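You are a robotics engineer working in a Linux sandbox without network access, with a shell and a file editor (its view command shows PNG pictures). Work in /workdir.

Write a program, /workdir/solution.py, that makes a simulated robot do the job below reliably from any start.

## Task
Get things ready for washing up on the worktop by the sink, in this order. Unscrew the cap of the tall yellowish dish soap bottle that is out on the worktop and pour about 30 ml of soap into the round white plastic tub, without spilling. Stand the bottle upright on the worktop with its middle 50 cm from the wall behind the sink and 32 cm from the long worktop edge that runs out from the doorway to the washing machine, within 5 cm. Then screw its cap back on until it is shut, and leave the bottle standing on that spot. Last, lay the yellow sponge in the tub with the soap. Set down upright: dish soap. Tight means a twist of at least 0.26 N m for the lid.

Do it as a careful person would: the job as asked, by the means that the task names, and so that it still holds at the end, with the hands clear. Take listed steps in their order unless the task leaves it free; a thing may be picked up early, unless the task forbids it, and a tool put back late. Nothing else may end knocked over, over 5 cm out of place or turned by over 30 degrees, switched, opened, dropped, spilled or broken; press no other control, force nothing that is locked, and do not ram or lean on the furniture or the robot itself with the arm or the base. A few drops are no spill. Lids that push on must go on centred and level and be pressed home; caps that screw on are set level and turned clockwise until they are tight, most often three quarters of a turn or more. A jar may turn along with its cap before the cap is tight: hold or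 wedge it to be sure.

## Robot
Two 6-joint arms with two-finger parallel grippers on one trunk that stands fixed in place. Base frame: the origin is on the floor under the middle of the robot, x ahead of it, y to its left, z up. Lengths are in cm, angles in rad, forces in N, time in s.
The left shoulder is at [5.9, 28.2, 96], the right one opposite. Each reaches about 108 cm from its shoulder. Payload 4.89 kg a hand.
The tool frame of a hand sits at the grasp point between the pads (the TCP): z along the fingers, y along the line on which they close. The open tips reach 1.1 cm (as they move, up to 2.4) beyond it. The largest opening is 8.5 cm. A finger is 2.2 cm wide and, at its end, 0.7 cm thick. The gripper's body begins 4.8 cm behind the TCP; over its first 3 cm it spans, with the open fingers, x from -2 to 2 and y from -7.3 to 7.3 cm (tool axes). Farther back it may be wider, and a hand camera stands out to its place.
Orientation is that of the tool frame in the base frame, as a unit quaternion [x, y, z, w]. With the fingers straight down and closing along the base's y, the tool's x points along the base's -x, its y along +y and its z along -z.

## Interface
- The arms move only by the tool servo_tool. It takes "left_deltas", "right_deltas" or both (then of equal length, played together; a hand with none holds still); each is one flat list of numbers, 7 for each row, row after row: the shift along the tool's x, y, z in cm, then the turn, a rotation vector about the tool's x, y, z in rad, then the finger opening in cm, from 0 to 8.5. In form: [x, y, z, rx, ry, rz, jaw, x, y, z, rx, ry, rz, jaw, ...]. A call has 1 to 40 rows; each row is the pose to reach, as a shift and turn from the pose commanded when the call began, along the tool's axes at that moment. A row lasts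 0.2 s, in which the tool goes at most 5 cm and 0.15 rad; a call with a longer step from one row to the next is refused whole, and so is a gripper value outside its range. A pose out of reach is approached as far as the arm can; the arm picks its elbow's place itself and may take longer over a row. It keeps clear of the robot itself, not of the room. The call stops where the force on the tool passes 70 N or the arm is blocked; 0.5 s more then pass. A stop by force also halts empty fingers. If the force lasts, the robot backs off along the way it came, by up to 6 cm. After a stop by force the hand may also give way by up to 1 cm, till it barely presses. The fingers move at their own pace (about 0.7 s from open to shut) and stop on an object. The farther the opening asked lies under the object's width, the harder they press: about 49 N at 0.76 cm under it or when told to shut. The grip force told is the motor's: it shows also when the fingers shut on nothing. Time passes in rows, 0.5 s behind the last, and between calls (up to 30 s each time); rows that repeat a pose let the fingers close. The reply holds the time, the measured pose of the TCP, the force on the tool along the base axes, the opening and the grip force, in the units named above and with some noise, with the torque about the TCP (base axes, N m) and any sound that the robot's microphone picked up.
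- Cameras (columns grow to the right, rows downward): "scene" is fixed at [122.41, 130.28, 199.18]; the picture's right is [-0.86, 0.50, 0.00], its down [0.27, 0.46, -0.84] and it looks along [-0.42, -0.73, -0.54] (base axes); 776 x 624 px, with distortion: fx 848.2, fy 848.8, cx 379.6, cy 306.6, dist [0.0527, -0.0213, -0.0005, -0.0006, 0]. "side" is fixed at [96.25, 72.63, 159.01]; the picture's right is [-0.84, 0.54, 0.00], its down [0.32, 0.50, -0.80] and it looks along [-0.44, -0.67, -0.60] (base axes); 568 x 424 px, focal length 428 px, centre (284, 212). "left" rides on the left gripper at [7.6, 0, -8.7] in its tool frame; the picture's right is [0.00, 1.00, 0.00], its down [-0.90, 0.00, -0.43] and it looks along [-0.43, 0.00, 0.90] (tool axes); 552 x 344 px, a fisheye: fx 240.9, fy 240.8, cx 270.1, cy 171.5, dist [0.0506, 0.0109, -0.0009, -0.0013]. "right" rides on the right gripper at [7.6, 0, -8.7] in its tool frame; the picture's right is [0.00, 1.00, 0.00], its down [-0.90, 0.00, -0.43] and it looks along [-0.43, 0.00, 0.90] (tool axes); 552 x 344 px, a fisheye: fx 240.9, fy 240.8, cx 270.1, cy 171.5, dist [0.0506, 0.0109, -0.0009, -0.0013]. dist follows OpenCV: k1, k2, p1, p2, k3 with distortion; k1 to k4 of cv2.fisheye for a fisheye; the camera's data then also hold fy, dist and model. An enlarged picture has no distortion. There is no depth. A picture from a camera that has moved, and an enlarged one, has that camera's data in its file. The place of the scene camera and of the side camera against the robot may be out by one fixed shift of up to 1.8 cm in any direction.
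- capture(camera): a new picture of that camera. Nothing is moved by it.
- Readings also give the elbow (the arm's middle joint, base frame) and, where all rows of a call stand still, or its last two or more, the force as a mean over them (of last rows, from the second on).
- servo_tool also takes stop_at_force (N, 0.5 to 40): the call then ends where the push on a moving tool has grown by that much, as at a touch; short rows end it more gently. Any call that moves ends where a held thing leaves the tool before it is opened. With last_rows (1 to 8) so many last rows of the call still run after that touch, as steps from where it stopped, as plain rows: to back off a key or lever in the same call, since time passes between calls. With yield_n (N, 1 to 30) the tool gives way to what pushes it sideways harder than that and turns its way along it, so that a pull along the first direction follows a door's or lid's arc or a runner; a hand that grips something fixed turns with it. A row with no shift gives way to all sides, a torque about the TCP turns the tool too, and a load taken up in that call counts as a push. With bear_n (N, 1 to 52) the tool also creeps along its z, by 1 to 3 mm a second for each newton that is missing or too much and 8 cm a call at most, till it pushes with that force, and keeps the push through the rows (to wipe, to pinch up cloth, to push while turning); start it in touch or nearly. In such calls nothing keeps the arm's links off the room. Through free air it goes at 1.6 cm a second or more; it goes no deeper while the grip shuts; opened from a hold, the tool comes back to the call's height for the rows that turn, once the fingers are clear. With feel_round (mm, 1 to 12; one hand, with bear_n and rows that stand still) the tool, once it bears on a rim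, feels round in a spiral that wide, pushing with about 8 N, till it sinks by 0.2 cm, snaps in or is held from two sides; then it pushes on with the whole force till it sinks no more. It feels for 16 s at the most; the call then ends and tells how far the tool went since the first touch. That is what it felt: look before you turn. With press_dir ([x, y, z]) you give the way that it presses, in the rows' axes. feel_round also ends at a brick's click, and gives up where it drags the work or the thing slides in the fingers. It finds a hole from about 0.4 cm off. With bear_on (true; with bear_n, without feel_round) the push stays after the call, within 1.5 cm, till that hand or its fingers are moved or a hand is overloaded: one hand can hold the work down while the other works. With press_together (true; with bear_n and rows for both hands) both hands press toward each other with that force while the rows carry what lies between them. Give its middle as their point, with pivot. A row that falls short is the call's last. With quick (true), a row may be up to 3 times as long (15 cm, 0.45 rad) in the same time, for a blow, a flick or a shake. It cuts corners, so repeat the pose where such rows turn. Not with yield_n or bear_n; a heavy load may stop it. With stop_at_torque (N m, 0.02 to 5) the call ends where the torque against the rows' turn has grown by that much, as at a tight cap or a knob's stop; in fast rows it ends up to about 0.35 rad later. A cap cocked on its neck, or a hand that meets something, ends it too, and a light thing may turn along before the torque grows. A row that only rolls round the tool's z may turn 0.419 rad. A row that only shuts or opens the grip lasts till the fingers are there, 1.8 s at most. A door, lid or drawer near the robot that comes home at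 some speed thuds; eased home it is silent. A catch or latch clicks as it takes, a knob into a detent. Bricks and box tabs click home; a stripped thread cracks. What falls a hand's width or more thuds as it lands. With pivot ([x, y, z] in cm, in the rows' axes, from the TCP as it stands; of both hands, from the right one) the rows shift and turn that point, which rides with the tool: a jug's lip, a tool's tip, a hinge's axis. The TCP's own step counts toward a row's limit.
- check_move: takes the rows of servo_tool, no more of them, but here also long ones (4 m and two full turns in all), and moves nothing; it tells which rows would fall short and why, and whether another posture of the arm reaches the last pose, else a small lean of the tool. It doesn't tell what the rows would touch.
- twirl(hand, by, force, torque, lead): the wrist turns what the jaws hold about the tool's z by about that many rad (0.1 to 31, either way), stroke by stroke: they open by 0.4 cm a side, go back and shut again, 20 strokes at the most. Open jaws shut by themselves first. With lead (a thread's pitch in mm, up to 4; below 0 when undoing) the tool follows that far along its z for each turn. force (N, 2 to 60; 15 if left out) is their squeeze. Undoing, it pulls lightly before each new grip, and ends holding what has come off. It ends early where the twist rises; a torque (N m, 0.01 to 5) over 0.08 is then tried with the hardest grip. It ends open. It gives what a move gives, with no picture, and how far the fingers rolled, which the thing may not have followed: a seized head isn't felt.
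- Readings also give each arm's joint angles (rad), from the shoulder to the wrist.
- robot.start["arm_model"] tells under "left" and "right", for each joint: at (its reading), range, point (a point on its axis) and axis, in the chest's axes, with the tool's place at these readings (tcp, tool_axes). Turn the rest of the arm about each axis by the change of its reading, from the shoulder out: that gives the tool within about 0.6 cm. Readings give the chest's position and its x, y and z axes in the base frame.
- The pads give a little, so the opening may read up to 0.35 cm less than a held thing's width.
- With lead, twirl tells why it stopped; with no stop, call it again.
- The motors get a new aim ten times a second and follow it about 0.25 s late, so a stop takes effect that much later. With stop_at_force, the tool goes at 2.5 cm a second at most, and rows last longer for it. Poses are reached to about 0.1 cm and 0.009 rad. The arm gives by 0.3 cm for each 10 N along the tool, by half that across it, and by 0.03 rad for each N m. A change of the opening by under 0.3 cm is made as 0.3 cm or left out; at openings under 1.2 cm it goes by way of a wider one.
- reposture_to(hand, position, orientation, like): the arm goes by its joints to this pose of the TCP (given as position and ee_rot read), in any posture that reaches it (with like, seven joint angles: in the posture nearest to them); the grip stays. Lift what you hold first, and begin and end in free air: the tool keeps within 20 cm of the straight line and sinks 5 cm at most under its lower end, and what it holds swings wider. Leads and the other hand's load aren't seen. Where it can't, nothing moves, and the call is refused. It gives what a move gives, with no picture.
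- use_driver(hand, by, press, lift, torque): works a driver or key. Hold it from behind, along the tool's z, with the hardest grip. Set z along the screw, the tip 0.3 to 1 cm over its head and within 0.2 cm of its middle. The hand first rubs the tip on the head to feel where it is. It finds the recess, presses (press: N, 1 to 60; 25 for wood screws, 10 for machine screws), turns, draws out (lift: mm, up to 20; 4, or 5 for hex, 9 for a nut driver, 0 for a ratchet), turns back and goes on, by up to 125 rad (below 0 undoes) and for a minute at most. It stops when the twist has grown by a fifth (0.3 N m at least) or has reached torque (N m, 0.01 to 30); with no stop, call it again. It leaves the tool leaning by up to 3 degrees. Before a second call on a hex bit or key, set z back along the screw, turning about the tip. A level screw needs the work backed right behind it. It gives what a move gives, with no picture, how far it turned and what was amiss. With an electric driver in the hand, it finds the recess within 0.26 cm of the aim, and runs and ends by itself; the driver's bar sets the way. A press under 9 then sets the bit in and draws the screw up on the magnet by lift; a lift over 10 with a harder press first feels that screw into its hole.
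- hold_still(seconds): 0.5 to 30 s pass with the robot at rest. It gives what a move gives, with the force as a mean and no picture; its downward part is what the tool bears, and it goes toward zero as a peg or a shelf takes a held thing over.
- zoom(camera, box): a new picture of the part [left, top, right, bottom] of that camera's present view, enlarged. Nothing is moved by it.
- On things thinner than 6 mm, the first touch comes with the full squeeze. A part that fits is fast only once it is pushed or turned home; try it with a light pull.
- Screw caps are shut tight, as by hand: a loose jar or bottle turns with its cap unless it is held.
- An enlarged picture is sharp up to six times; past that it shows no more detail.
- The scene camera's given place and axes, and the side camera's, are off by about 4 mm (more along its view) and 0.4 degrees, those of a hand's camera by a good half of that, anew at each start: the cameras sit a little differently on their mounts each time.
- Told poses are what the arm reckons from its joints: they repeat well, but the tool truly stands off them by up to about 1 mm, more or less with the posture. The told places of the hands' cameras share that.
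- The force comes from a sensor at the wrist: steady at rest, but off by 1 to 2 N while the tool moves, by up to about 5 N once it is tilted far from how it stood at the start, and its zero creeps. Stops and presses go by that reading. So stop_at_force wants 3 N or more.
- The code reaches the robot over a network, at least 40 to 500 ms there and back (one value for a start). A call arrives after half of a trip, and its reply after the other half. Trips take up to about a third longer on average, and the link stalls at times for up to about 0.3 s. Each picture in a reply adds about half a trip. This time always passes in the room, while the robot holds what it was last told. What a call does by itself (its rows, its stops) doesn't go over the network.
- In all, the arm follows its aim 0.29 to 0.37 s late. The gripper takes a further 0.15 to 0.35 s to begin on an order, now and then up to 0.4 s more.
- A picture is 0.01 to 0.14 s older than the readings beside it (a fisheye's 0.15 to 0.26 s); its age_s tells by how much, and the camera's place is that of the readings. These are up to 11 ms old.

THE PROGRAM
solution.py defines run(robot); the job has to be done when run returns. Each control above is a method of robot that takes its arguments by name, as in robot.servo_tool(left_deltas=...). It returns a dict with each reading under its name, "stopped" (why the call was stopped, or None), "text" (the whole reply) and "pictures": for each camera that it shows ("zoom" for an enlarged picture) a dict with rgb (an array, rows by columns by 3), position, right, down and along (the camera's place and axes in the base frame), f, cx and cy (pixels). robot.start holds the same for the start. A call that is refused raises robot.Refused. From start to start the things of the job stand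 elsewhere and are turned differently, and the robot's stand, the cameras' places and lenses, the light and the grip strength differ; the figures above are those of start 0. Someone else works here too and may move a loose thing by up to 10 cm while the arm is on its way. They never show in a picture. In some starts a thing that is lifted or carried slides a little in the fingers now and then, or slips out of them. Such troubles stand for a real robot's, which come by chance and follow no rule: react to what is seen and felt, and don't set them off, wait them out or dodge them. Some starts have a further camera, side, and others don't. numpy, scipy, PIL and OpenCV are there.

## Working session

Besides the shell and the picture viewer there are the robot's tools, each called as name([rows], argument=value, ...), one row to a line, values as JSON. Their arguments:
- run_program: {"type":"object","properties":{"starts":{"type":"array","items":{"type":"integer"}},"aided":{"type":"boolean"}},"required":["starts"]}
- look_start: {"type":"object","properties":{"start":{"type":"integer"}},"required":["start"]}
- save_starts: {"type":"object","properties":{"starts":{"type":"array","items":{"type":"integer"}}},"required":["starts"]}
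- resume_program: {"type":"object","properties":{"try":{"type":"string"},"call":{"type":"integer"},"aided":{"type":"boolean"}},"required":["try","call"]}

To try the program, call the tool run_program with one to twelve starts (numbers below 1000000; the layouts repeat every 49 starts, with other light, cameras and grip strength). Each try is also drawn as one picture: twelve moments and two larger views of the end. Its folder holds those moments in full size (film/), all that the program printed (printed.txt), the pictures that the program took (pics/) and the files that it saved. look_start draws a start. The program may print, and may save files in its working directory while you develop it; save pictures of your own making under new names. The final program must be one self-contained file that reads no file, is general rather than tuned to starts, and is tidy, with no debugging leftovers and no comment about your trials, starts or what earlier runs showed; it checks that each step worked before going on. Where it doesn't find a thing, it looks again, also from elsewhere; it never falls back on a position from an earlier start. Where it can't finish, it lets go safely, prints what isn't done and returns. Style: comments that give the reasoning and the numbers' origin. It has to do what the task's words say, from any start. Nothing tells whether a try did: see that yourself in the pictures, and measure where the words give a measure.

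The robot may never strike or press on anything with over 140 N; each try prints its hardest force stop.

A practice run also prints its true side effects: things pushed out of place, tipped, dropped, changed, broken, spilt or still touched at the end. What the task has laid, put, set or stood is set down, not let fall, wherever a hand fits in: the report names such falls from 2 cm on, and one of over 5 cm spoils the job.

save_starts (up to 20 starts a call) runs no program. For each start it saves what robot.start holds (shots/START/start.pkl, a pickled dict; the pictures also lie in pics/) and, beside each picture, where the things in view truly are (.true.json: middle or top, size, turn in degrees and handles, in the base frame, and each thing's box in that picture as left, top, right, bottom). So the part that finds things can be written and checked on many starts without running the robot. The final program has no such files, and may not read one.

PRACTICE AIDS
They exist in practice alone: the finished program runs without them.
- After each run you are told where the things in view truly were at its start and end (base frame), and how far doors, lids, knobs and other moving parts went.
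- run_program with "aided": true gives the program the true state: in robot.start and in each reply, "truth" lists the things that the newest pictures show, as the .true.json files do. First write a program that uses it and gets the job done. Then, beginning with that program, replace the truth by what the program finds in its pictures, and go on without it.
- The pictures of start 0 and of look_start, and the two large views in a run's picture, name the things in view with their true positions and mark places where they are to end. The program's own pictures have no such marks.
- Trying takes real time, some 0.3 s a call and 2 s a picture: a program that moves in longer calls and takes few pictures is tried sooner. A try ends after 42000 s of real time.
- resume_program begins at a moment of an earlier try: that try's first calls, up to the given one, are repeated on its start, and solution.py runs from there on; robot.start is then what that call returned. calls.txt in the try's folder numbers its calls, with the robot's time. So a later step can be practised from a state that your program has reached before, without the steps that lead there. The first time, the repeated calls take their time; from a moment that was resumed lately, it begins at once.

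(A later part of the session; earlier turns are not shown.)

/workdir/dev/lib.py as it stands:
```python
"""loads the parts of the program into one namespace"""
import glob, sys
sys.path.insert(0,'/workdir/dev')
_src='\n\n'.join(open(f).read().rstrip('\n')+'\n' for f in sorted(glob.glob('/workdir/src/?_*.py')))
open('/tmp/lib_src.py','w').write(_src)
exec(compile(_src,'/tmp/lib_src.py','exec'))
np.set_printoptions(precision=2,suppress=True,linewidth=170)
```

```bash
cd /workdir; cat src/e_hands.py src/k_end.py
```

```text
# ---------------------------------------------------------------- moving the hands

OPEN = 8.5
ROOMY = 4.0     # cm of clearance beyond which more is no better
# Places to wait at, by hand and by whether its wrist is flipped: drawn back from the
# worktop, the door frame and each other.
REST = {("left", False): (np.array([30.0, 38.0, 128.0]), from_above(0, 0)),
        ("right", False): (np.array([30.0, -12.0, 125.0]), from_above(0, 0)),
        ("right", True): (np.array([38.0, -12.0, 112.0]), from_side(rad(35), rad(10)))}
# The right wrist is flipped where it is nearly straight, so that the hand sweeps little.
BEFORE_FLIP = (np.array([24.0, 9.0, 126.0]), turn(heading(0.5), rad(55)) @ from_above(0.5, 0))
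AFTER_FLIP = (np.array([28.0, 12.0, 126.0]), from_side(rad(92), 0))


class Hand:
    """One arm: its readings, its moves and what it would pass on its way."""

    def __init__(self, job, name):
        self.job, self.name = job, name
        self.aim, self.jaw = self.pose, OPEN
        self.holds, self.load = None, ()        # the name of what it carries, and that as balls

    def reading(self, what):
        return np.array(self.job.now[f"{self.name}_{what}"])

    @property
    def pose(self):
        return self.reading("position"), Rotation.from_quat(self.reading("ee_rot")).as_matrix()

    @property
    def flipped(self):
        return bool(self.reading("joint angles")[5] < 0)

    def play(self, poses, **limits):
        """Goes through the poses; returns why it was stopped, or None.

        Rows count from the commanded pose, which under load is not the measured one, so
        that is kept as self.aim.
        """
        for first in range(0, len(poses), 40):      # the most rows that a call takes
            (place, axes), part = self.aim, poses[first:first + 40]
            rows = [[*(p - place) @ axes, *Rotation.from_matrix(axes.T @ a).as_rotvec(), self.jaw]
                    for p, a in part]
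            stopped = self.job.call("servo_tool", **limits,
                                    **{f"{self.name}_deltas": np.ravel(rows).tolist()})
            self.aim = self.pose if stopped else part[-1]
            if self.holds and (self.reading("grip_force") < 1 or "left the tool" in str(stopped)):
                name, self.holds, self.load, self.aim = self.holds, None, (), self.pose
                raise (BottleSlipped if name == "bottle" else Slipped)(f"the {name} slipped out")
            if stopped:
                return stopped
        return None

    def move(self, pose, step=2.5, swing=0.1, **limits):
        """Goes straight there, at half the pace that a row allows."""
        return self.play(line(self.aim, pose, step, swing), **limits)

    def shift(self, by, step=2.5, **limits):
        return self.move(shifted(self.aim, by), step, **limits)

    def grip(self, jaw):
        self.jaw = jaw
        self.play([self.aim] * 2)

    def squeeze(self, widths):
        """Grips in full, which takes 0.76 cm under the width; tells whether that is as expected."""
        self.grip(widths[0] - 0.76)
        return widths[0] < self.reading("gripper_width") < widths[1]

    def release(self, jaw):
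        self.holds, self.load = None, ()
        self.grip(jaw)

    def lower(self, by, force=3):
        """Goes down slowly until it meets something; tells whether it did.

        3 N is the least that the wrist's sensor tells from its own error.
        """
        return bool(self.shift(-by * UP, step=0.3, stop_at_force=force))

    def balls(self, poses, jaw=None, load=None, flipped=None):
        return arm_balls(self.name, poses, self.flipped if flipped is None else flipped,
                         self.jaw if jaw is None else jaw, self.load if load is None else load)

    def clearance(self, poses, skip=(), other=None, **state):
        """Least gap to the room and the other arm, up to ROOMY; far below 0 out of reach.

        The other arm is taken as it stands, unless its balls are given.
        """
        balls, reached = self.balls(poses, **state)
        if not reached.all():
            return -100.0
        if other is None:
            partner = self.job.right if self is self.job.left else self.job.left
            other = partner.balls([partner.pose])[0]
        balls, other = balls.reshape(-1, 4), np.reshape(other, (-1, 4))
        between = cdist(balls[:, :3], other[:, :3]) - balls[:, 3:] - other[:, 3]
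        return min(self.job.room.clearance(balls, skip), between.min(initial=ROOMY))

    def routes(self, start, goal):
        """Ways through free air, the plainest first: straight, over the top, round the side."""
        def raised(pose, z):
            return at(pose[0], max(z, pose[0][2])), pose[1]

        low, high = sorted((start, goal), key=lambda pose: pose[0][2])
        if self.holds == "cap" and high[0][2] - low[0][2] > 10:
            # A cap that falls from high up bounces far, so it is high only beside the bottle.
            for place in sorted(rings(high[0], [(0, 10), (0, 14)], 16),
                                key=lambda place: apart(place, low[0]) + 2 * apart(place, high[0])):
                if apart(place, low[0]) < apart(low[0], high[0]):
                    route = [low, (at(place, low[0][2]), high[1]), (place, high[1]), high]
                    yield route if low is start else route[::-1]
        yield [start, goal]
        for z in (104, 112, 118, 126, 134):         # from over the tub to over the paper rolls
            first, last = raised(start, z), raised(goal, z)
            yield [start, first, last, goal]
            yield [start, first, (last[0], start[1]), goal]
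            yield [start, (first[0], goal[1]), last, goal]
        for z in (104, 112, 120):
            first, last = raised(start, z), raised(goal, z)
            way = line(first, last)
            middle, midway = way[len(way) // 2]
            yield [start, (middle, midway), goal]       # where the start is too far out to rise
            for place in rings(middle, [(0, 8), (0, 16)], 8):
                for axes in (midway, start[1], goal[1]):
                    yield [start, raised(start, 104), (place, axes), goal]
            if not self.load:
                yield [start, first, REST[self.name, self.flipped], last, goal]

    def travel(self, goal, step=3.0):
        """Goes by the first route that keeps 2.5 cm from all things, or as much as its ends do."""
        start = self.aim = self.pose
        leaving, options = self.clearance([start]), []
        enough = min(2.5, leaving, self.clearance([goal])) - 0.2
        for route in self.routes(start, goal):
            options.append((self.clearance(through(route)), route))
            if options[-1][0] > enough:
                break
        gap, route = max(options, key=lambda option: option[0])
        if gap < min(0.0, leaving - 0.2):
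            raise Trouble(f"the {self.name} hand has no clear way")
        stopped = self.play(through(route, step=step))
        if stopped or np.linalg.norm(self.pose[0] - goal[0]) > 1.0:
            raise Trouble(f"the {self.name} hand did not get there: {stopped}")
        self.aim = self.pose

    def rest(self):
        pose = REST[self.name, self.flipped]
        if np.linalg.norm(self.pose[0] - pose[0]) > 1:
            self.travel(pose)

    def change_wrist(self, flipped):
        """Flips the right wrist or turns it back."""
        start, goal = (BEFORE_FLIP, AFTER_FLIP) if flipped else (AFTER_FLIP, BEFORE_FLIP)
        self.travel(start)
        joints = posture(self.name, [goal], flipped)[0][0]
        self.job.call("reposture_to", hand=self.name, position=goal[0].tolist(),
                      orientation=Rotation.from_matrix(goal[1]).as_quat().tolist(),
                      like=np.insert(joints, 2, 0).tolist())
        self.aim = self.pose
        if self.flipped != flipped:
            raise Trouble("the wrist did not change its posture")

    def look(self, points=None):
        """The hand camera's picture, or an enlargement that holds these points."""
        if points is None:
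            return View(self.job.robot.capture(camera=self.name)["pictures"][self.name])
        place, axes = self.pose
        wide = View({**self.job.lenses[self.name], "position": place + axes @ CAMERA,
                     **dict(zip(("right", "down", "along"), CAMERA_AXES @ axes.T))})
        pixels = wide.pixels(points)
        low, high = pixels.min(axis=0), pixels.max(axis=0)
        half = np.clip((high - low).max() / 2 + 10, 25, wide.size[1] / 2)
        middle = np.clip((low + high) / 2, half, wide.size - half)
        box = np.r_[middle - half, middle + half].astype(int).tolist()
        return View(self.job.robot.zoom(camera=self.name, box=box)["pictures"]["zoom"])


def watching(point, azimuth, lean, distance):
    """The pose from which a hand's camera sees the point 10 degrees clear of the fingers."""
    axes = from_above(azimuth, lean)
    return point - axes @ (CAMERA + distance * np.array([-0.17, 0.0, 0.985])), axes
    # ------------------------------------------------------------ ending

    def let_go(self):
        """Opens the hands and draws them back from the standing bottle."""
        left, right = self.left, self.right
        if left.jaw < CAP_OPEN:
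            left.release(CAP_OPEN)
            left.move(backed(left.aim, 6))
        if right.jaw < OPEN:
            right.release(OPEN)
            right.move(backed(right.aim, 12))
        right.rest()

    def give_up(self):
        """Sets down what the hands hold, as well as that still goes, and lets go."""
        room, failures = self.room, (Trouble, self.robot.Refused)
        with suppress(*failures):
            if self.left.holds == "cap":
                self.put_cap_down(CAP_LEAN)
        with suppress(*failures):
            if self.right.holds == "bottle" and "bottle" not in room.things:
                elsewhere = [(place, 4) for place in self.bottle_places()]
                self.stand_bottle(self.goal_places() + elsewhere)
        for hand in (self.left, self.right):
            with suppress(*failures):
                if hand.holds and hand.holds not in room.things:
                    hand.lower(hand.pose[0][2] - WORKTOP)
        with suppress(*failures):
            self.let_go()
            self.left.rest()

    def finish(self):
        self.keep_bottle()
        self.left.rest()


def run(robot):
    job = Job(robot)
    steps = [("find the things", job.survey),
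             ("unscrew the cap", job.unscrew),
             ("pour 30 ml of soap", job.pour),
             ("stand the bottle on its spot", job.stand_at_goal),
             ("screw the cap on", job.shut),
             ("lay the sponge in the tub", job.lay_sponge),
             ("check the bottle's spot", job.finish)]
    for number, (_, step) in enumerate(steps):
        try:
            step()
        except (Trouble, robot.Refused) as trouble:
            if job.room:
                job.give_up()
            undone = ", ".join(name for name, _ in steps[number:])
            print(f"Stopped, since {trouble}. Not done: {undone}.")
            return
    print(f"Done, with {job.poured:.0f} ml poured.")
```

```bash
cd /workdir; cat src/f_job.py src/g_cap.py
```

```text
# ---------------------------------------------------------------- the job

TRIES = 6
PADS = 1.65             # from the TCP to where the ends of the pads lie on the cap
CAP_LEAN = rad(20)      # leaning, the hand reaches far enough to turn the cap at the goal
STROKE = rad(35)        # the cap is turned from this far on one side to as far on the other
RISE = 0.06             # cm that the thread of 3 mm pitch lifts the cap in such a stroke
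CAP_OPEN = 6.5          # leaves 1.6 cm on either side of the cap
# The least and the most that the fingers read on the cap, the oval neck and the body.
CAP_WIDTHS, NECK_WIDTHS, BODY_WIDTHS = (2.8, 3.5), (1.3, 2.8), (4.0, 4.6)
GRIP_Z = 102.3          # under the shoulder, where the hand's camera sees ring and soap
DIP = rad(8)            # lifts the wrist of the hand on the bottle over the tub's rim
DOSE = 30.0             # ml, from the task
ML_PER_CM = 20.7        # the bottle's inner section
POUR_TILT = 104         # degrees; the bottle's cone then slopes a little toward the mouth
# Measured by the level's fall; they size the dips, and the level then tells what was poured.
FLOW = 1.85             # ml that the neck lets through in a row of 0.2 s, at that tilt
LEAD_ROWS = 1.9         # tipping and raising the bottle pour as much as so many rows
TIGHT = 0.35            # N m: the task's 0.26 and a margin for the sensor's error
SPONGE_OPEN, SPONGE_JAW, PRESS_JAW = 6.7, 4.0, 2.0      # the sponge is squeezed with 4 to 7 N
SPONGE_LEANS = rad(np.arange(0, 51, 10))
RELEASE_Z = 94.7        # the sponge's middle where its corners come to rest on the tub's wall


def cap_grip(cap, azimuth, lean=CAP_LEAN):
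    """Only the ends of the pads lie on the cap. Their lowest corner, 2.25 cm beyond the TCP
    and 1.1 aside, stays off the ring and off the worktop."""
    pose = backed((cap, from_above(azimuth, lean)), PADS)
    lowest = pose[0][2] - 2.25 * np.cos(lean) - 1.1 * abs(np.sin(lean))
    return shifted(pose, max(0, WORKTOP + 0.15 - lowest) * UP)


def body_grip(place, azimuth):
    return at(place, GRIP_Z), from_side(azimuth, DIP)


def sponge_grip(middle, azimuth, lean):
    """Only the finger tips pinch the sponge's top, since they could not open deep in the tub."""
    return backed((middle + (SPONGE[2] / 2 - 0.8) * UP, from_above(azimuth, lean)), 1.3)


def as_load(pose, balls):
    """Balls (middle, radius) in the room as a load of the hand at this pose."""
    return [(*(middle - pose[0]) @ pose[1], radius) for middle, radius in balls]


def best_of(options, what):
    """The choice in the best of the (clearance, cost, choice) options.

    A cost is the clearance in cm that would make up for a longer way or a more twisted hand.
    """
    options = [option for option in options if option[0] > 0]
    if not options:
        raise Trouble(f"there is no room to {what}")
    return max(options, key=lambda option: option[0] - option[1])[2]


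class Job:
    """The steps of the job, and what is known of the things."""

    def __init__(self, robot):
        self.robot, self.now, self.room = robot, robot.start, None
        self.lenses = robot.start["pictures"]
        self.left, self.right = Hand(self, "left"), Hand(self, "right")
        self.held = None        # the ring's middle and the bottle's axes, in the right tool's frame
        self.poured = 0.0

    def call(self, control, **arguments):
        self.now = getattr(self.robot, control)(**arguments)
        return self.now["stopped"]

    # ------------------------------------------------------------ looking

    def survey(self):
        """Finds the worktop, readies the arms and finds the things."""
        def views():
            for camera in ("right", "left", "side", "scene"):
                if camera in self.lenses:
                    yield View(self.lenses[camera])
            for by in ([-5, 0, 0], [0, 8, 0]):
                self.right.shift(np.array(by))
                yield self.right.look()

        corner = next(filter(None, map(find_corner, views())), None)
        if corner is None:
            raise Trouble("the worktop's corner is not in sight")
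        self.room = Room(*corner)
        self.left.rest()
        self.right.change_wrist(flipped=True)
        self.right.rest()
        self.search("bottle", "tub", "sponge")

    def note(self, name, view):
        """Looks for the thing in this view and keeps its place; tells whether it was there."""
        found = FINDERS[name](view, self.room)
        if found:
            self.room.things[name], self.room.turns[name] = found
        return bool(found)

    def confirm(self, name, hand):
        """Takes a close look where the thing was last seen; tells whether it is about there."""
        (foot, _), (head, top) = HULLS[name][0], HULLS[name][-1]
        place = at(self.room.things[name], 0)
        return self.note(name, hand.look(rings(place, [(WORKTOP, foot + 1), (top, head + 0.5)])))

    def spot(self, name, hand):
        """Finds the thing from where the hand is, in the whole picture if it was moved."""
        if name in self.room.things and self.confirm(name, hand):
            return True
        return self.note(name, hand.look()) and self.confirm(name, hand)

    def search(self, *names):
        """Looks for the things from one place after another with the left hand's camera."""
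        room = self.room
        # First the whole work area, then its parts from nearer by and from other sides.
        for u, v, azimuth, lean, distance in ((22, 58, 0, 22, 56), (24, 35, -45, 30, 45),
                                              (18, 82, 0, 25, 50), (30, 48, -20, 25, 45),
                                              (28, 66, -60, 25, 45), (14, 18, -85, 35, 40)):
            pose = watching(room.place(u, v), room.angle + rad(azimuth), rad(lean), distance)
            if self.left.clearance([pose]) > 1:
                self.left.travel(pose)
                view = self.left.look()
                names = [name for name in names
                         if not (self.note(name, view) and self.confirm(name, self.left))]
                if not names:
                    return
        raise Trouble(f"the {names[0]} is not in sight")

    def hover(self, name, hand, grip):
        """Brings the hand 6 cm before its grip on the thing, and follows if that is moved.

        grip gives the hand's pose for the thing's place. Up to 1.5 cm is made good on the way
        down, since the open fingers leave that much room.
        """
        things = self.room.things
        for _ in range(TRIES):
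            place = things[name]
            hand.travel(backed(grip(place), 6))
            if not self.spot(name, hand):
                self.search(name)
            elif apart(things[name], place) < 1.5:
                return
        raise Trouble(f"the {name} does not stay in its place")

    def take_cap(self, name, grip, widths=CAP_WIDTHS):
        """From hovering, grips the cap or the bottle's top; tells whether that worked."""
        left, things = self.left, self.room.things
        place = things[name]
        met = left.move(grip(place), step=1.0, stop_at_force=10)
        if not met and self.confirm(name, left) and apart(things[name], place) < 0.8:
            left.move(grip(things[name]))
            if left.squeeze(widths):
                return True
            left.grip(CAP_OPEN)
        left.move(backed(left.aim, 6))
        return False

    # ------------------------------------------------------------ opening the bottle

    def station_clearance(self, place, azimuth):
        """The least gap while the right hand holds the bottle there and the left turns the cap."""
        hold, middle = body_grip(place, azimuth), bearing(BASE["left"], place)
        ways = [backed(hold, by) for by in (0, 6, 12)] + [shifted(hold, 3 * UP)]
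        strokes = [cap_grip(at(place, CAP_Z + height), middle + off)
                   for off, height in ((-STROKE, 0), (0, 0), (STROKE, 0), (STROKE, 3), (0, 5))]
        holder = self.right.balls([hold], BODY_WIDTHS[0] - 0.7, ())[0]
        return min(self.right.clearance(ways, ["bottle"], other=[], jaw=OPEN, load=()),
                   self.left.clearance(strokes, ["bottle"], other=holder, jaw=5, load=()))

    def passing(self, place):
        """The least gap beside the bottle on a straight way to this place."""
        way = np.linspace(at(self.room.things["bottle"], 96), at(place, 96), 12)[3:]
        return self.room.clearance(np.c_[way, np.full(len(way), BODY[0])], ["bottle"])

    def plan_carry(self):
        """Where the left hand should take the bottle, and by how much it should turn it, so
        that the right can hold it by its narrow sides."""
        room, cap = self.room, self.room.things["bottle"]
        places = [cap] + [room.place(u, v, CAP_Z) for u in (9, 15, 21) for v in range(62, 84, 5)]
        options = []
        for place in places:
            if apart(place, room.goal) < 10:     # the goal is for after the pouring
                continue
            passing = self.passing(place) + 1
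            for off in rad(np.arange(-40, 21, 10)):
                azimuth = bearing(BASE["right"], place) + off
                by = wrap(azimuth - room.turns["bottle"], np.pi)
                before = (bearing(BASE["left"], cap) + bearing(BASE["left"], place) - by) / 2
                grips = [cap_grip(cap, before), cap_grip(place, before + by)]
                gap = min(passing, self.station_clearance(place, azimuth),
                          self.left.clearance(line(*grips, 6, 0.4) + grips, ["bottle"]))
                cost = 0.02 * apart(place, cap) + 0.2 * abs(by) + 0.5 * abs(off + rad(10))
                options.append((gap, cost, (before, before + by, place)))
        return best_of(options, "open the bottle")

    def carry_by_cap(self, before, after, place):
        """Takes the bottle by its top to the place, just clear of the worktop, and lets go of it.
        Meanwhile the hand turns from one azimuth to the other."""
        def grip(cap):
            return cap_grip(cap, before)

        left, things, lift = self.left, self.room.things, 1.5 * UP
        seen, widths = things["bottle"], CAP_WIDTHS if self.room.shut else NECK_WIDTHS
        self.hover("bottle", left, grip)
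        if apart(things["bottle"], seen) < 1.5 and self.take_cap("bottle", grip, widths):
            stopped = (left.shift(lift, step=0.8)
                       or left.move(cap_grip(place + lift, after), step=1.6, swing=0.08))
            if not stopped:
                left.lower(2.1)
            things["bottle"] = at(backed(left.pose, -PADS)[0], CAP_Z)
            left.grip(CAP_OPEN)
            left.move(backed(left.aim, 6))

    def hold_bottle(self):
        """Has the right hand hold the standing bottle, which the left first puts right for it."""
        left, right, room = self.left, self.right, self.room
        left.jaw = CAP_OPEN
        for _ in range(TRIES):
            self.hover("bottle", left, lambda cap: cap_grip(cap, bearing(BASE["left"], cap)))
            self.spot("tub", left)
            cap, toward = room.things["bottle"], bearing(BASE["right"], room.things["bottle"])
            azimuth = toward + wrap(room.turns["bottle"] - toward, np.pi)
            # An open bottle is taken where it stands if that can be done at all.
            gap = self.station_clearance(cap, azimuth)
            if (gap < 0.3 or abs(azimuth - toward) > rad(50)
                    or room.shut and (gap < 2 or apart(cap, room.goal) < 9)):
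                self.carry_by_cap(*self.plan_carry())
                continue
            hold = body_grip(cap, azimuth)
            right.travel(backed(hold, 12))
            for pose in (backed(hold, 12), hold):
                right.move(pose, step=2)
                if not self.confirm("bottle", left) or apart(room.things["bottle"], cap) > 1:
                    break
            else:
                if self.grip_bottle(cap, azimuth):
                    return
            right.move(backed(hold, 12))
            right.rest()
        raise Trouble("the bottle could not be gripped")

    def grip_bottle(self, place, azimuth):
        """Shuts the right hand on the bottle that stands there; tells whether that worked."""
        right = self.right
        if not right.squeeze(BODY_WIDTHS):
            right.grip(OPEN)
            return False
        tcp, tool = right.pose
        self.held = (at(place, RING_Z) - tcp) @ tool, tool.T @ turn(UP, azimuth)
        right.holds = "bottle"
        right.load = as_load(right.pose, [(at(place, z), radius) for z, radius in BOTTLE_BALLS])
        return True

    def regrip_cap(self, cap, azimuth):
        """Lets go of the cap and takes it anew; returns its middle, corrected by feel.

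        Fingers that close off the cap's middle are pushed toward it: the two arms give by
        0.03 cm a newton together.
        """
        left = self.left
        left.release(4.6)
        left.move(cap_grip(cap, azimuth), swing=0.14)
        free = left.reading("force")
        if not left.squeeze(CAP_WIDTHS):
            raise Slipped("the cap is not between the fingers")
        across = left.aim[1][:, 1]
        return cap + np.clip(0.03 * (left.reading("force") - free) @ across, -0.2, 0.2) * across

    def loosen(self, cap):
        """Turns the gripped cap back, stroke by stroke, and lifts it off."""
        left, room = self.left, self.room
        middle = bearing(BASE["left"], room.things["bottle"])
        for stroke in range(15):
            if stroke >= 3 or not room.shut:        # the thread is about four strokes long
                # A cap that is off rises freely; 5 N is twice the bottle's weight.
                seated = left.aim
                if not left.shift(0.8 * UP, step=0.25, stop_at_force=5):
                    room.shut = False
                    self.lift_cap(3)
                    return
                left.move(seated)
            cap = self.regrip_cap(cap, middle - STROKE) + RISE * UP
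            left.move(cap_grip(cap, middle + STROKE))
        raise Trouble("the cap does not come off")

    def take_cap_off(self):
        """Takes the cap off the held bottle and lays it aside; tells whether it was there."""
        def grip(cap):
            return cap_grip(cap, bearing(BASE["left"], cap) - STROKE)

        self.hover("bottle", self.left, grip)
        if not self.take_cap("bottle", grip):
            return False
        self.loosen(self.room.things["bottle"])
        self.put_cap_down(CAP_LEAN)
        return True

    def unscrew(self):
        self.hold_bottle()
        try:
            if not any(self.take_cap_off() for _ in range(TRIES)):
                raise Trouble("the cap could not be gripped")
        except Slipped:
            self.recover_cap()
    # ------------------------------------------------------------ the loose cap

    def lift_cap(self, by):
        self.room.things.pop("cap", None)
        self.left.holds, self.left.load = "cap", [(0, 0, PADS, 1.8)]
        self.left.shift(by * UP, step=1.0)

    def cap_room(self, place, azimuth, lean):
        """The least gap for the open left hand at a cap on the worktop."""
        grip = cap_grip(place, azimuth, lean)
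        return self.left.clearance([grip, backed(grip, 6)], ["cap"], jaw=CAP_OPEN, load=())

    def suits_cap(self, place):
        """Whether the cap may wait there: well in from the edge, and out of the way of the
        arm that is to hold the bottle at the goal."""
        u, v, _ = self.room.local(place)
        return u > 7 and v > GOAL[1] + 14

    def put_cap_down(self, lean):
        """Lays the cap on the nearest free place, with the hand leaning so, and looks at it."""
        left, room = self.left, self.room
        places = [room.place(u, v, WORKTOP + 1)
                  for u in range(10, 33, 4) for v in range(67, 100, 4)]
        options = []
        for place in places:
            for off in rad([0] if lean == CAP_LEAN else np.arange(-180, 180, 30)):
                azimuth = bearing(BASE["left"], place) + off
                cost = (0.1 * apart(place, left.pose[0]) + 0.05 * apart(place, room.goal)
                        - 0.05 * room.local(place)[0])
                options.append((self.cap_room(place, azimuth, lean), cost, (place, azimuth)))
        place, azimuth = best_of(options, "lay the cap down")
        left.travel(cap_grip(place + 2 * UP, azimuth, lean), step=2)
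        left.lower(2.8)
        left.release(CAP_OPEN)
        room.things["cap"] = place
        left.move(backed(left.aim, 6))
        if not self.spot("cap", left):
            self.search("cap")

    def plan_cap_grip(self):
        """The azimuth and the lean for taking the cap as it lies, and the lean for laying it
        down so that it comes nearer to lying with its closed end up.

        A cap on its back is turned onto its side. From there, it tips over by itself once it
        is turned by more than 27 degrees, for it is half as high as it is wide.
        """
        place, closed = self.room.things["cap"], self.room.turns["cap"]
        toward = bearing(BASE["left"], place)
        around = toward + rad(np.arange(-180, 180, 15))
        if closed[2] > 0.5:
            grips = [(azimuth, 20, 20) for azimuth in around]
        elif closed[2] < -0.5:
            grips = [(azimuth, *leans) for azimuth in around for leans in ((35, -50), (-45, 40))]
        else:
            azimuth = bearing([0, 0], closed)
            grips = [(azimuth + side, lean, lean + by) for side, by in ((0, 50), (np.pi, -50))
                     for lean in range(-40, 41, 10) if -50 <= lean + by <= 40]
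        return best_of([(self.cap_room(place, azimuth, rad(lean)),
                         0.3 * abs(wrap(azimuth - toward)) + 0.01 * abs(then),
                         (azimuth, rad(lean), rad(then))) for azimuth, lean, then in grips],
                       "take the cap")

    def pick_cap(self):
        """Takes the cap from the worktop; returns whether it lay upright, and the lean for
        laying it down again."""
        def grip(place):
            return cap_grip(place, *self.plan_cap_grip()[:2])

        self.left.jaw = CAP_OPEN
        for _ in range(TRIES):
            self.hover("cap", self.left, grip)
            upright, (azimuth, lean, then) = self.room.turns["cap"][2] > 0.5, self.plan_cap_grip()
            self.left.travel(backed(cap_grip(self.room.things["cap"], azimuth, lean), 6))
            if self.take_cap("cap", lambda place: cap_grip(place, azimuth, lean)):
                self.lift_cap(3)
                return upright, then
        raise Trouble("the cap could not be picked up")

    def reach_cap(self):
        """Finds the fallen cap, and takes the bottle away if that or its arm is in the way."""
        room = self.room
        for last in (False, False, True):
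            try:
                if not self.spot("cap", self.left):
                    self.search("cap")
                self.plan_cap_grip()
                return
            except Trouble:
                if last:
                    raise
            # Far from the edge, since a cap caught in the right hand falls out when that opens.
            away = room.things.get("cap", room.things["bottle"])
            self.stand_bottle([(place, 20 / (apart(place, away) + 1) - 0.1 * room.local(place)[0])
                               for place in self.bottle_places()])

    def recover_cap(self):
        """Has the fallen cap lie upright on a free place."""
        left, room = self.left, self.room
        for _ in range(TRIES):
            with suppress(Slipped):
                left.grip(CAP_OPEN)
                # Lost over the bottle and not seen on the worktop, it may sit on the neck.
                if apart(left.pose[0], room.things["bottle"]) < 3 and not self.spot("cap", left):
                    self.take_cap_off()
                self.reach_cap()
                if room.turns["cap"][2] > 0.5 and self.suits_cap(room.things["cap"]):
                    return
                self.put_cap_down(self.pick_cap()[1])
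        raise Trouble("the cap could not be laid upright")
```

```bash
cd /workdir; cat src/h_pour.py src/i_shut.py
```

```text
    # ------------------------------------------------------------ pouring

    def bottle_pose(self):
        tcp, tool = self.right.pose
        return tcp + tool @ self.held[0], tool @ self.held[1]

    def holding(self, ring, axes):
        """The right hand's pose that puts the bottle's ring there and its axes so."""
        tool = axes @ self.held[1].T
        return ring - tool @ self.held[0], tool

    def see_bottle(self):
        """Looks how the upright bottle sits in the right hand, in which it may have slid."""
        right = self.right
        for radius in (2.3, 4.5, 2.3, 2.3):     # the wider look finds a ring that has moved far
            ring = self.bottle_pose()[0]
            view = right.look(rings(ring, [(-radius, radius), (radius / 2, radius)]))
            found = find_round(view, RING, ring)
            if found:
                (seen, neck), (tcp, tool) = found, right.pose
                # The pads keep the body's long axis in line with the fingers.
                axes = neck @ turn(UP, bearing([0, 0], tool[:, 2]))
                self.held = (seen - tcp) @ tool, tool.T @ axes
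                if np.linalg.norm(seen - ring) < 1:
                    return
        raise Trouble("the bottle's neck is not in sight")

    def gauge(self):
        """How many ml the upright bottle lacks, counted from its ring; None if it can't be read.

        The soap's edge shows badly against some backgrounds, so the hand turns for another look.
        """
        for by in rad([0, 12, -24]):
            pose = turned(self.right.aim, self.right.aim[0], turn(UP, by))
            if by and self.right.clearance([pose]) > 0:
                self.right.move(pose)
            self.call("hold_still", seconds=1)       # for the soap to settle
            self.see_bottle()
            ring, axes = self.bottle_pose()
            view = self.right.look(rings(ring + 3 * axes[:, 0], [(-8, 1.3), (-16, 1.3)]))
            depth = find_soap(view, ring, axes[:, 2])
            if depth:
                return depth * ML_PER_CM
        return None

    def lift_bottle(self):
        """Takes the bottle up, if it stands, drawing it in so that the arm keeps its reach."""
        self.left.rest()
        if self.room.things.pop("bottle", None) is not None:
            self.right.shift(1.5 * UP, step=0.8)
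            inward = shifted(backed(self.right.aim, 4), 2 * UP)
            if self.right.clearance([inward]) > 0.5:
                self.right.move(inward, step=1.5)

    def recover_bottle(self):
        """Takes hold anew of the bottle that has slipped out, if it has come to stand."""
        right = self.right
        self.room.things["bottle"] = at(self.bottle_pose()[0], CAP_Z)
        right.grip(OPEN)
        for by in (12, 8, 5):       # it may stand between the fingers, so these go straight back
            if right.clearance([backed(right.aim, by)], ["bottle"]) > 0:
                right.move(backed(right.aim, by), step=1.5)
                break
        right.rest()
        self.hold_bottle()

    def tipped(self, target, azimuth, tilt):
        """The pose with the bottle beside a target in the tub, tipped toward it about the fingers.

        The bottle's foot stays 1.3 cm higher than the rim, wherever the tub may be. Pouring,
        the mouth is 4 cm over the rim and 1 cm short of the target, for the stream's arc.
        """
        tilt = rad(tilt)
        axes = turn(heading(azimuth), tilt) @ turn(UP, azimuth)
        z = TUB_RIM_Z + max(6.5, 1.3 + (GRIP_Z - WORKTOP) * np.cos(tilt) + BODY[1] * np.sin(tilt))
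        grip = at(target, z) + 10.7 * heading(azimuth + np.pi / 2)
        return self.holding(grip + (RING_Z - GRIP_Z) * axes[:, 2], axes)

    def peeping(self, target, azimuth):
        """Poses from upright to 60 degrees, at which no soap runs yet. The hand is drawn back,
        which keeps it in reach and gives its camera a view of the tub."""
        return [self.tipped(target - 5 * heading(azimuth), azimuth, tilt)
                for tilt in (0, 3, *range(9, 58, 8), 60)]

    def plan_pour(self):
        """The target in the tub, its middle if that is in easy reach, and the hand's azimuth."""
        tub = self.room.things["tub"]
        toward = bearing(BASE["right"], tub)
        options = []
        for short in (0, 2):
            for off in rad(np.arange(-60, 61, 4)):
                aim = tub - short * heading(toward), toward + off
                poses = [self.tipped(*aim, tilt) for tilt in (60, 75, 90, POUR_TILT + 4)]
                options.append((self.right.clearance(poses + self.peeping(*aim)[::3], ["tub"]),
                                abs(off) + 0.6 * short, aim))
        return best_of(options, "pour")

    def dip(self, aim, rows):
        """Pours for so many rows of 0.2 s, if the tub is in its place; tells whether it was."""
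        right, things = self.right, self.room.things
        way, tub = self.peeping(*aim), things["tub"]
        right.move(way[0])
        stopped = right.play(way)
        seen = not stopped and self.note("tub", right.look())
        in_place = seen and apart(things["tub"], tub) < 1.5
        if in_place:
            things["tub"] = tub         # the look from above was the better one
            self.poured += FLOW * (rows + LEAD_ROWS)
            tilts = [63, *np.linspace(68, POUR_TILT, 6)]
            tilts += [POUR_TILT] * rows + tilts[-2::-1] + [60, 60]
            stopped = right.play(line(way[-1], self.tipped(*aim, 60), step=2)
                                 + [self.tipped(*aim, tilt) for tilt in tilts])
        right.play(line(right.aim, way[-1], step=2) + way[::-1])
        if stopped:
            raise Trouble(f"the pouring was stopped: {stopped}")
        if not seen:
            self.search("tub")
        return in_place

    def pour(self):
        """Pours in short dips, and reads between them how far the soap has sunk in all.

        A rippled surface can read 0.4 cm too deep, which is 8 ml, so a reading counts only as
        far as the neck can have let that much through.
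        """
        empty_at_first = None
        for _ in range(2 * TRIES):
            try:
                self.lift_bottle()
                aim = self.plan_pour()
                self.right.travel(self.peeping(*aim)[0], step=2)
                if not (empty_at_first or self.poured):
                    empty_at_first = self.gauge()
                before = self.poured
                rows = max(1, round(min(DOSE - before, 0.6 * DOSE) / FLOW - LEAD_ROWS))
                if self.dip(aim, rows):
                    empty, least = self.gauge(), before + 0.4 * (self.poured - before)
                    if empty and empty_at_first:
                        self.poured = np.clip(empty - empty_at_first, least, self.poured + 2)
            except BottleSlipped:
                self.recover_bottle()
            if self.poured > DOSE - 2.8:        # the shortest dip would overshoot by more
                return
        raise Trouble(f"only {self.poured:.0f} ml were poured")

    # ------------------------------------------------------------ standing the bottle

    def plan_stand(self, places):
        """The best of the (place, cost) pairs for standing the bottle, and the hand's azimuth."""
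        options = []
        for place, cost in places:
            beside = self.room.clearance(np.r_[at(place, 95), BODY[0]])
            for off in rad(np.arange(-40, 21, 10)):
                azimuth = bearing(BASE["right"], place) + off
                options.append((min(2 * beside, self.station_clearance(place, azimuth)),
                                cost + 0.5 * abs(off + rad(10)), (place, azimuth)))
        return best_of(options, "stand the bottle")

    def set_down(self, place, azimuth):
        """Lowers the held bottle there; tells whether it met the worktop and nothing else."""
        def over(height):
            return self.holding(at(place, RING_Z + height), turn(UP, azimuth))

        right = self.right
        right.travel(over(3), step=2)
        self.see_bottle()
        right.move(over(2.5))
        if right.lower(3.5) and abs(self.bottle_pose()[0][2] - RING_Z) < 1:
            return True
        right.move(over(3))
        return False

    def stand_bottle(self, places):
        """Stands the held bottle on one of the places, lets go of it and takes hold of it anew."""
        right, room = self.right, self.room
        for _ in range(TRIES):
            try:
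                self.lift_bottle()
                place, azimuth = self.plan_stand(places)
                if self.set_down(place, azimuth):
                    break
                self.search(*room.things)       # something has come to lie there
            except BottleSlipped:
                self.recover_bottle()
        else:
            raise Trouble("the bottle could not be stood down")
        room.things["bottle"] = at(place, CAP_Z)
        right.release(OPEN)
        right.move(body_grip(place, azimuth))
        if not self.grip_bottle(place, azimuth):
            raise Trouble("the bottle does not stand between the fingers")

    def bottle_places(self):
        return [self.room.place(u, v) for u in (10, 18, 26) for v in range(36, 86, 8)]

    def goal_places(self):
        """The goal itself, else up to 3 cm beside it, which leaves 2 cm for errors; with costs."""
        goal = self.room.goal
        places = [goal, *rings(goal, [(0, 1.5), (0, 3)], 8)]
        return [(place, apart(place, goal)) for place in places]

    def stand_at_goal(self):
        self.stand_bottle(self.goal_places())
    # ------------------------------------------------------------ shutting the bottle

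    def centre_cap(self):
        """Brings the held cap level over the neck; returns its middle and the ring's, or None.

        Both are measured in the same picture, so the camera's own error drops out.
        """
        left, ring = self.left, at(self.room.things["bottle"], RING_Z)
        in_hand = np.array([0.0, 0.0, PADS])
        for _ in range(TRIES):
            cap = left.pose[0] + left.pose[1] @ in_hand
            view = left.look(np.vstack([rings(ring, [(-0.3, 2.0)]), rings(cap, [(1, 1.9)])]))
            seen_ring, seen_cap = find_round(view, RING, ring), find_round(view, CAP, cap)
            if not (seen_ring and seen_cap):
                left.shift(0.4 * UP)
                continue
            (ring, _), (cap, axes) = seen_ring, seen_cap
            in_hand = (cap - left.pose[0]) @ left.pose[1]
            tilt = np.cross(axes[:, 2], UP)
            tilt *= np.linalg.norm(tilt) > rad(2.5)      # less is within the fit's error
            if apart(cap, ring) < 0.1 and not tilt.any():
                return cap, ring
            left.move(shifted(turned(left.aim, cap, turn(tilt, 1)), at(ring - cap, 0)))
        return None

    def seat_cap(self):
        """Sets the held cap onto the neck; returns its middle, or None if it didn't go on.

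        The cap has 0.1 cm of play on the neck. Its place is least sure along the camera's
        view, so where it meets the lip, it is set a little farther off, then a little nearer.
        """
        left, place = self.left, self.room.things["bottle"]
        middle = bearing(BASE["left"], place)
        left.travel(cap_grip(at(place, CAP_Z + 4.5), middle), step=2)
        left.move(cap_grip(at(place, CAP_Z + 3), middle + STROKE))
        for beyond in (0.04, 0.12, -0.04):
            centred = self.centre_cap()
            if not centred:
                break
            (cap, ring), start = centred, left.pose
            # Over the ring, the cap's middle is 1.55 cm on the thread and 2.6 on the lip.
            left.shift(ring + beyond * heading(middle + STROKE) + 2.9 * UP - cap, step=0.8)
            met = left.lower(2.0, force=4)
            cap = cap + left.pose[0] - start[0]
            if met and cap[2] - ring[2] < 2.0:
                return cap
            left.move(start, step=0.8)
        left.shift(1.5 * UP)
        return None

    def tighten(self, cap):
        """Turns the seated cap clockwise until it is tight; tells whether it got so.

        That takes about three quarters of a turn. A cap that jams much sooner is cocked, one
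        that never does has missed the thread: either is taken off again.
        """
        left, middle = self.left, bearing(BASE["left"], self.room.things["bottle"])
        angle = 0.0
        for stroke in range(8):
            if stroke:
                cap = self.regrip_cap(cap, middle + STROKE)
            start = left.aim
            # Slow rows, so that the twist grows little more while the stop takes effect.
            rows = [shifted(turned(start, cap, turn(UP, -2 * STROKE * share)), -RISE * share * UP)
                    for share in np.linspace(0, 1, 31)[1:]]
            stopped = left.play(rows, stop_at_torque=TIGHT)
            angle += Rotation.from_matrix(start[1].T @ left.pose[1]).magnitude()
            cap = cap - RISE * UP
            if stopped:
                if "torque" in stopped and angle > rad(200):
                    self.room.shut = True
                    return True
                break
        self.loosen(cap)
        return False

    def shut(self):
        """Fetches the cap and screws it on while the right hand holds the bottle."""
        room = self.room
        for _ in range(TRIES):
            try:
                if apart(room.things["bottle"], room.goal) > 3.5:
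                    self.stand_at_goal()
                upright, lean = self.pick_cap()
                cap = self.seat_cap() if upright else None
                if cap is not None and self.tighten(cap):
                    break
                self.put_cap_down(lean)         # for a fresh grip
            except Slipped:
                self.recover_cap()
        else:
            raise Trouble("the cap could not be screwed on")
        self.let_go()
        self.keep_bottle()

    def keep_bottle(self):
        """Looks that the shut bottle stands at the goal, and carries it back if it was moved."""
        room = self.room
        self.left.jaw = CAP_OPEN        # shut fingers would hide the cap from the camera
        for _ in range(TRIES):
            self.search("bottle", "tub")
            cap = room.things["bottle"]
            if apart(cap, room.goal) < 3.8:     # the task's 5 cm, less the errors of the pictures
                return
            place = best_of([(self.passing(place), cost, at(place, CAP_Z))
                             for place, cost in self.goal_places()], "put the bottle back")
            self.carry_by_cap(bearing(BASE["left"], cap), bearing(BASE["left"], place), place)
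        raise Trouble("the bottle does not stay on its spot")
```

```bash
cd /workdir; cat dev/t_far3.py; cat dev/mock.py; nproc
```

```text
import sys; sys.path.insert(0,'/workdir/dev')
from mock import *
from multiprocessing import Pool
def one(a):
    corner,u,v=a
    m,j=make(0);m.o=np.array([*corner,0.]);j.room=R=Room(m.o,0)
    R.things={'bottle':at(R.goal,CAP_Z),'tub':R.place(u,v,97),'sponge':R.place(17,11.5,93)};R.turns={'sponge':rad(90)}
    if apart(R.things['tub'],R.goal)<12.5: return a,None
    for h in('left','right'): m.P[h]=REST[h,False]
    j.now=m.rep()
    def best(h,da,leans):
        around=bearing(BASE[h.name],R.things['tub'])+rad(np.arange(-90,91,da))
        o=[-9]
        for l in rad(leans):
            t=max(j.sponge_room(h,'sponge',a,l) for a in rad([90,270]))
            if t>0: o.append(max(j.sponge_room(h,'tub',a,l) for a in around))
        return max(o)
    return a,[(best(h,15,[20,30,40,50]),best(h,5,[20,30,40,50]),best(h,5,[20,30,40,50,60])) for h in(j.left,j.right)]
C=[(38,-50),(43,-40),(48,-35),(48,-45),(53,-40)];U=range(32,49,4);V=range(27,60,4)
R=dict(Pool(2).map(one,[(c,u,v) for c in C for u in U for v in V]))
for c in C:
    print(c,'cols v',list(V))
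    for u in U: print(u,' | '.join('           ' if R[c,u,v] is None else ' '.join('%3.0f'%max(R[c,u,v][0][k],R[c,u,v][1][k]) for k in range(3)) for v in V))
"""kinematic mock: runs the job's planning with true places, no pictures"""
import sys; sys.path.insert(0,'/workdir/dev')
import lib; from lib import *
import geo, traceback, time
def stack(): return [f.name for f in traceback.extract_stack() if 'lib_src' in f.filename and f.name not in('play','call','move','shift')]
class Mock:
    Refused=RuntimeError
    def __init__(s,i):
        s.start,s.th,s.o=geo.load(i);s.t=0
        s.P={h:(np.array(s.start[h+'_position']),Rotation.from_quat(s.start[h+'_ee_rot']).as_matrix()) for h in('left','right')}
        s.fl={'left':False,'right':False};s.w={'left':8.5,'right':8.5};s.gap=9;s.where=None;s.k=0;s.level=10.;s.notes=[]
    def rep(s,stopped=None):
        r={'stopped':stopped,'time':s.t}
        for h in s.P:
            j,ok,_=posture(h,[s.P[h]],s.fl[h])
            r.update({h+'_position':s.P[h][0],h+'_ee_rot':Rotation.from_matrix(s.P[h][1]).as_quat(),h+'_joint angles':np.insert(j[0],2,0),h+'_force':np.zeros(3),h+'_torque':np.zeros(3),h+'_grip_force':6,h+'_gripper_width':{2.04:3.15,3.24:4.22}.get(round(s.w[h],2),s.w[h])})
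        return r
    def servo_tool(s,left_deltas=None,right_deltas=None,**k):
        h='left' if left_deltas else 'right';rows=np.reshape(left_deltas or right_deltas,(-1,7));p,R=s.P[h]
        ps=[(p+R@r[:3],R@Rotation.from_rotvec(r[3:6]).as_matrix()) for r in rows]
        for a,b in zip([(p,R)]+ps,ps):
            assert np.linalg.norm(a[0]-b[0])<=5 and Rotation.from_matrix(a[1].T@b[1]).magnitude()<=.15,'step'
        st=stack();stop=None
        if 'lower' in st:
            fl={'set_down':GRIP_Z,'carry_by_cap':113.05,'seat_cap':113.3}.get(st[-2],ps[-1][0][2]+(.7 if 'put_cap_down' in st else -1))
            ps=[q for q in ps if q[0][2]>fl] or ps[:1];stop='touch'
        hand=getattr(s.job,h);b,ok=hand.balls(ps)
        assert ok.all(),'reach'
        g=Room(s.o,0).clearance(b)
        if g<s.gap and st[-2:]!=['put_cap_down','lower'] and not(g>-1.3 and ('take_cap' in st or 'cap' in st[-1] or 'put_cap_down' in st)): s.gap=g;s.where=st[:4]
        s.P[h]=ps[-1];s.w[h]=rows[-1,6];s.t+=.2*len(rows)+.8
        if 'stop_at_torque' in k:
            s.k+=1;stop='torque' if s.k>3 else None
        return s.rep(stop)
    def hold_still(s,seconds): s.t+=seconds;return s.rep()
    def reposture_to(s,hand,position,orientation,like):
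        s.P[hand]=(np.array(position),Rotation.from_quat(orientation).as_matrix());s.fl[hand]=like[5]<0;return s.rep()
def make(i,jit=0,seed=0):
    m=Mock(i);j=Job(m);m.job=j;rng=np.random.default_rng(seed*100+i)
    m.true={'bottle':at(m.th['dish soap']['centre'],CAP_Z),'tub':at(m.th['food tub']['centre'],97),'sponge':np.array(m.th['sponge']['centre'])}
    m.turns={'bottle':rad(m.th['dish soap']['yaw']),'sponge':rad(90),'tub':UP,'cap':UP};m.moved=''
    if jit:
        room=Room(m.o,0);m.turns['bottle']=rng.uniform(0,np.pi)
        for _ in range(1000):
            n=rng.choice(list(m.true));p=m.true[n]+heading(rng.uniform(0,7))*rng.uniform(3,jit);r={'bottle':3.7,'tub':6,'sponge':4.5}[n]
            if room.local(p)[0]>r and room.fixture_gaps(at(p,91)[None])[0]>r+.5 and all(apart(p,q)>13 for k,q in m.true.items() if k!=n): break
        m.true[n]=p;m.moved=n
    def note(name,view):
        j.room.things[name]=m.true[name].copy();j.room.turns[name]=m.turns[name];return True
    j.note=note;j.confirm=lambda n,h:note(n,None)
    lib.find_corner=lambda v:(m.o,0.)
    lib.find_round=lambda v,p,e:(e,np.eye(3))
    lib.find_soap=lambda *a:m.level
    class V:
        def on_level(s,p,z): return np.tile(j.room.things['tub'],(400,1))
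    lib.yellow_patches=lambda v:[0]
    lib.find_held_sponge=lambda *a:None
    for h in(j.left,j.right): h.look=lambda *a:V()
    def after(name,g):
        f=getattr(j,name)
        def w(*a):
            r=f(*a);g(r,*a);return r
        setattr(j,name,w)
    def cb(r,b,a,place): m.true['bottle']=at(place,CAP_Z);m.turns['bottle']+=a-b;m.carries+=1
    m.carries=0;after('carry_by_cap',cb)
    def dip(r,az,rows): m.level+=2*(rows+1.8)/20.7
    after('dip',dip)
    def sb(r,*a): m.true['bottle']=j.room.things['bottle']
    after('stand_bottle',sb)
    rel=j.left.release
    def release(jaw):
        if j.left.holds=='cap': m.true['cap']=at(backed(j.left.pose,-1.65)[0],90.8)
        rel(jaw)
    j.left.release=release
    return m,j
def whole(j):
    j.survey();j.unscrew();j.pour();j.stand_at_goal();j.shut();j.lay_sponge();j.finish()
if __name__=='__main__':
    a=list(map(int,sys.argv[1:]))
    for i in range(*a[:3]):
        m,j=make(i,*a[3:]);t=time.time()
        try:
            whole(j);e=''
        except Exception as x: e=repr(x)+str([f.name for f in traceback.extract_tb(x.__traceback__)][2:])
        print(i,m.moved,m.o[:2],'b',(m.true['bottle']-m.o)[:2],'t',(m.true['tub']-m.o)[:2],m.carries,round(m.gap,1),m.where,round(m.t),round(time.time()-t,1),e,flush=True)
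2
```

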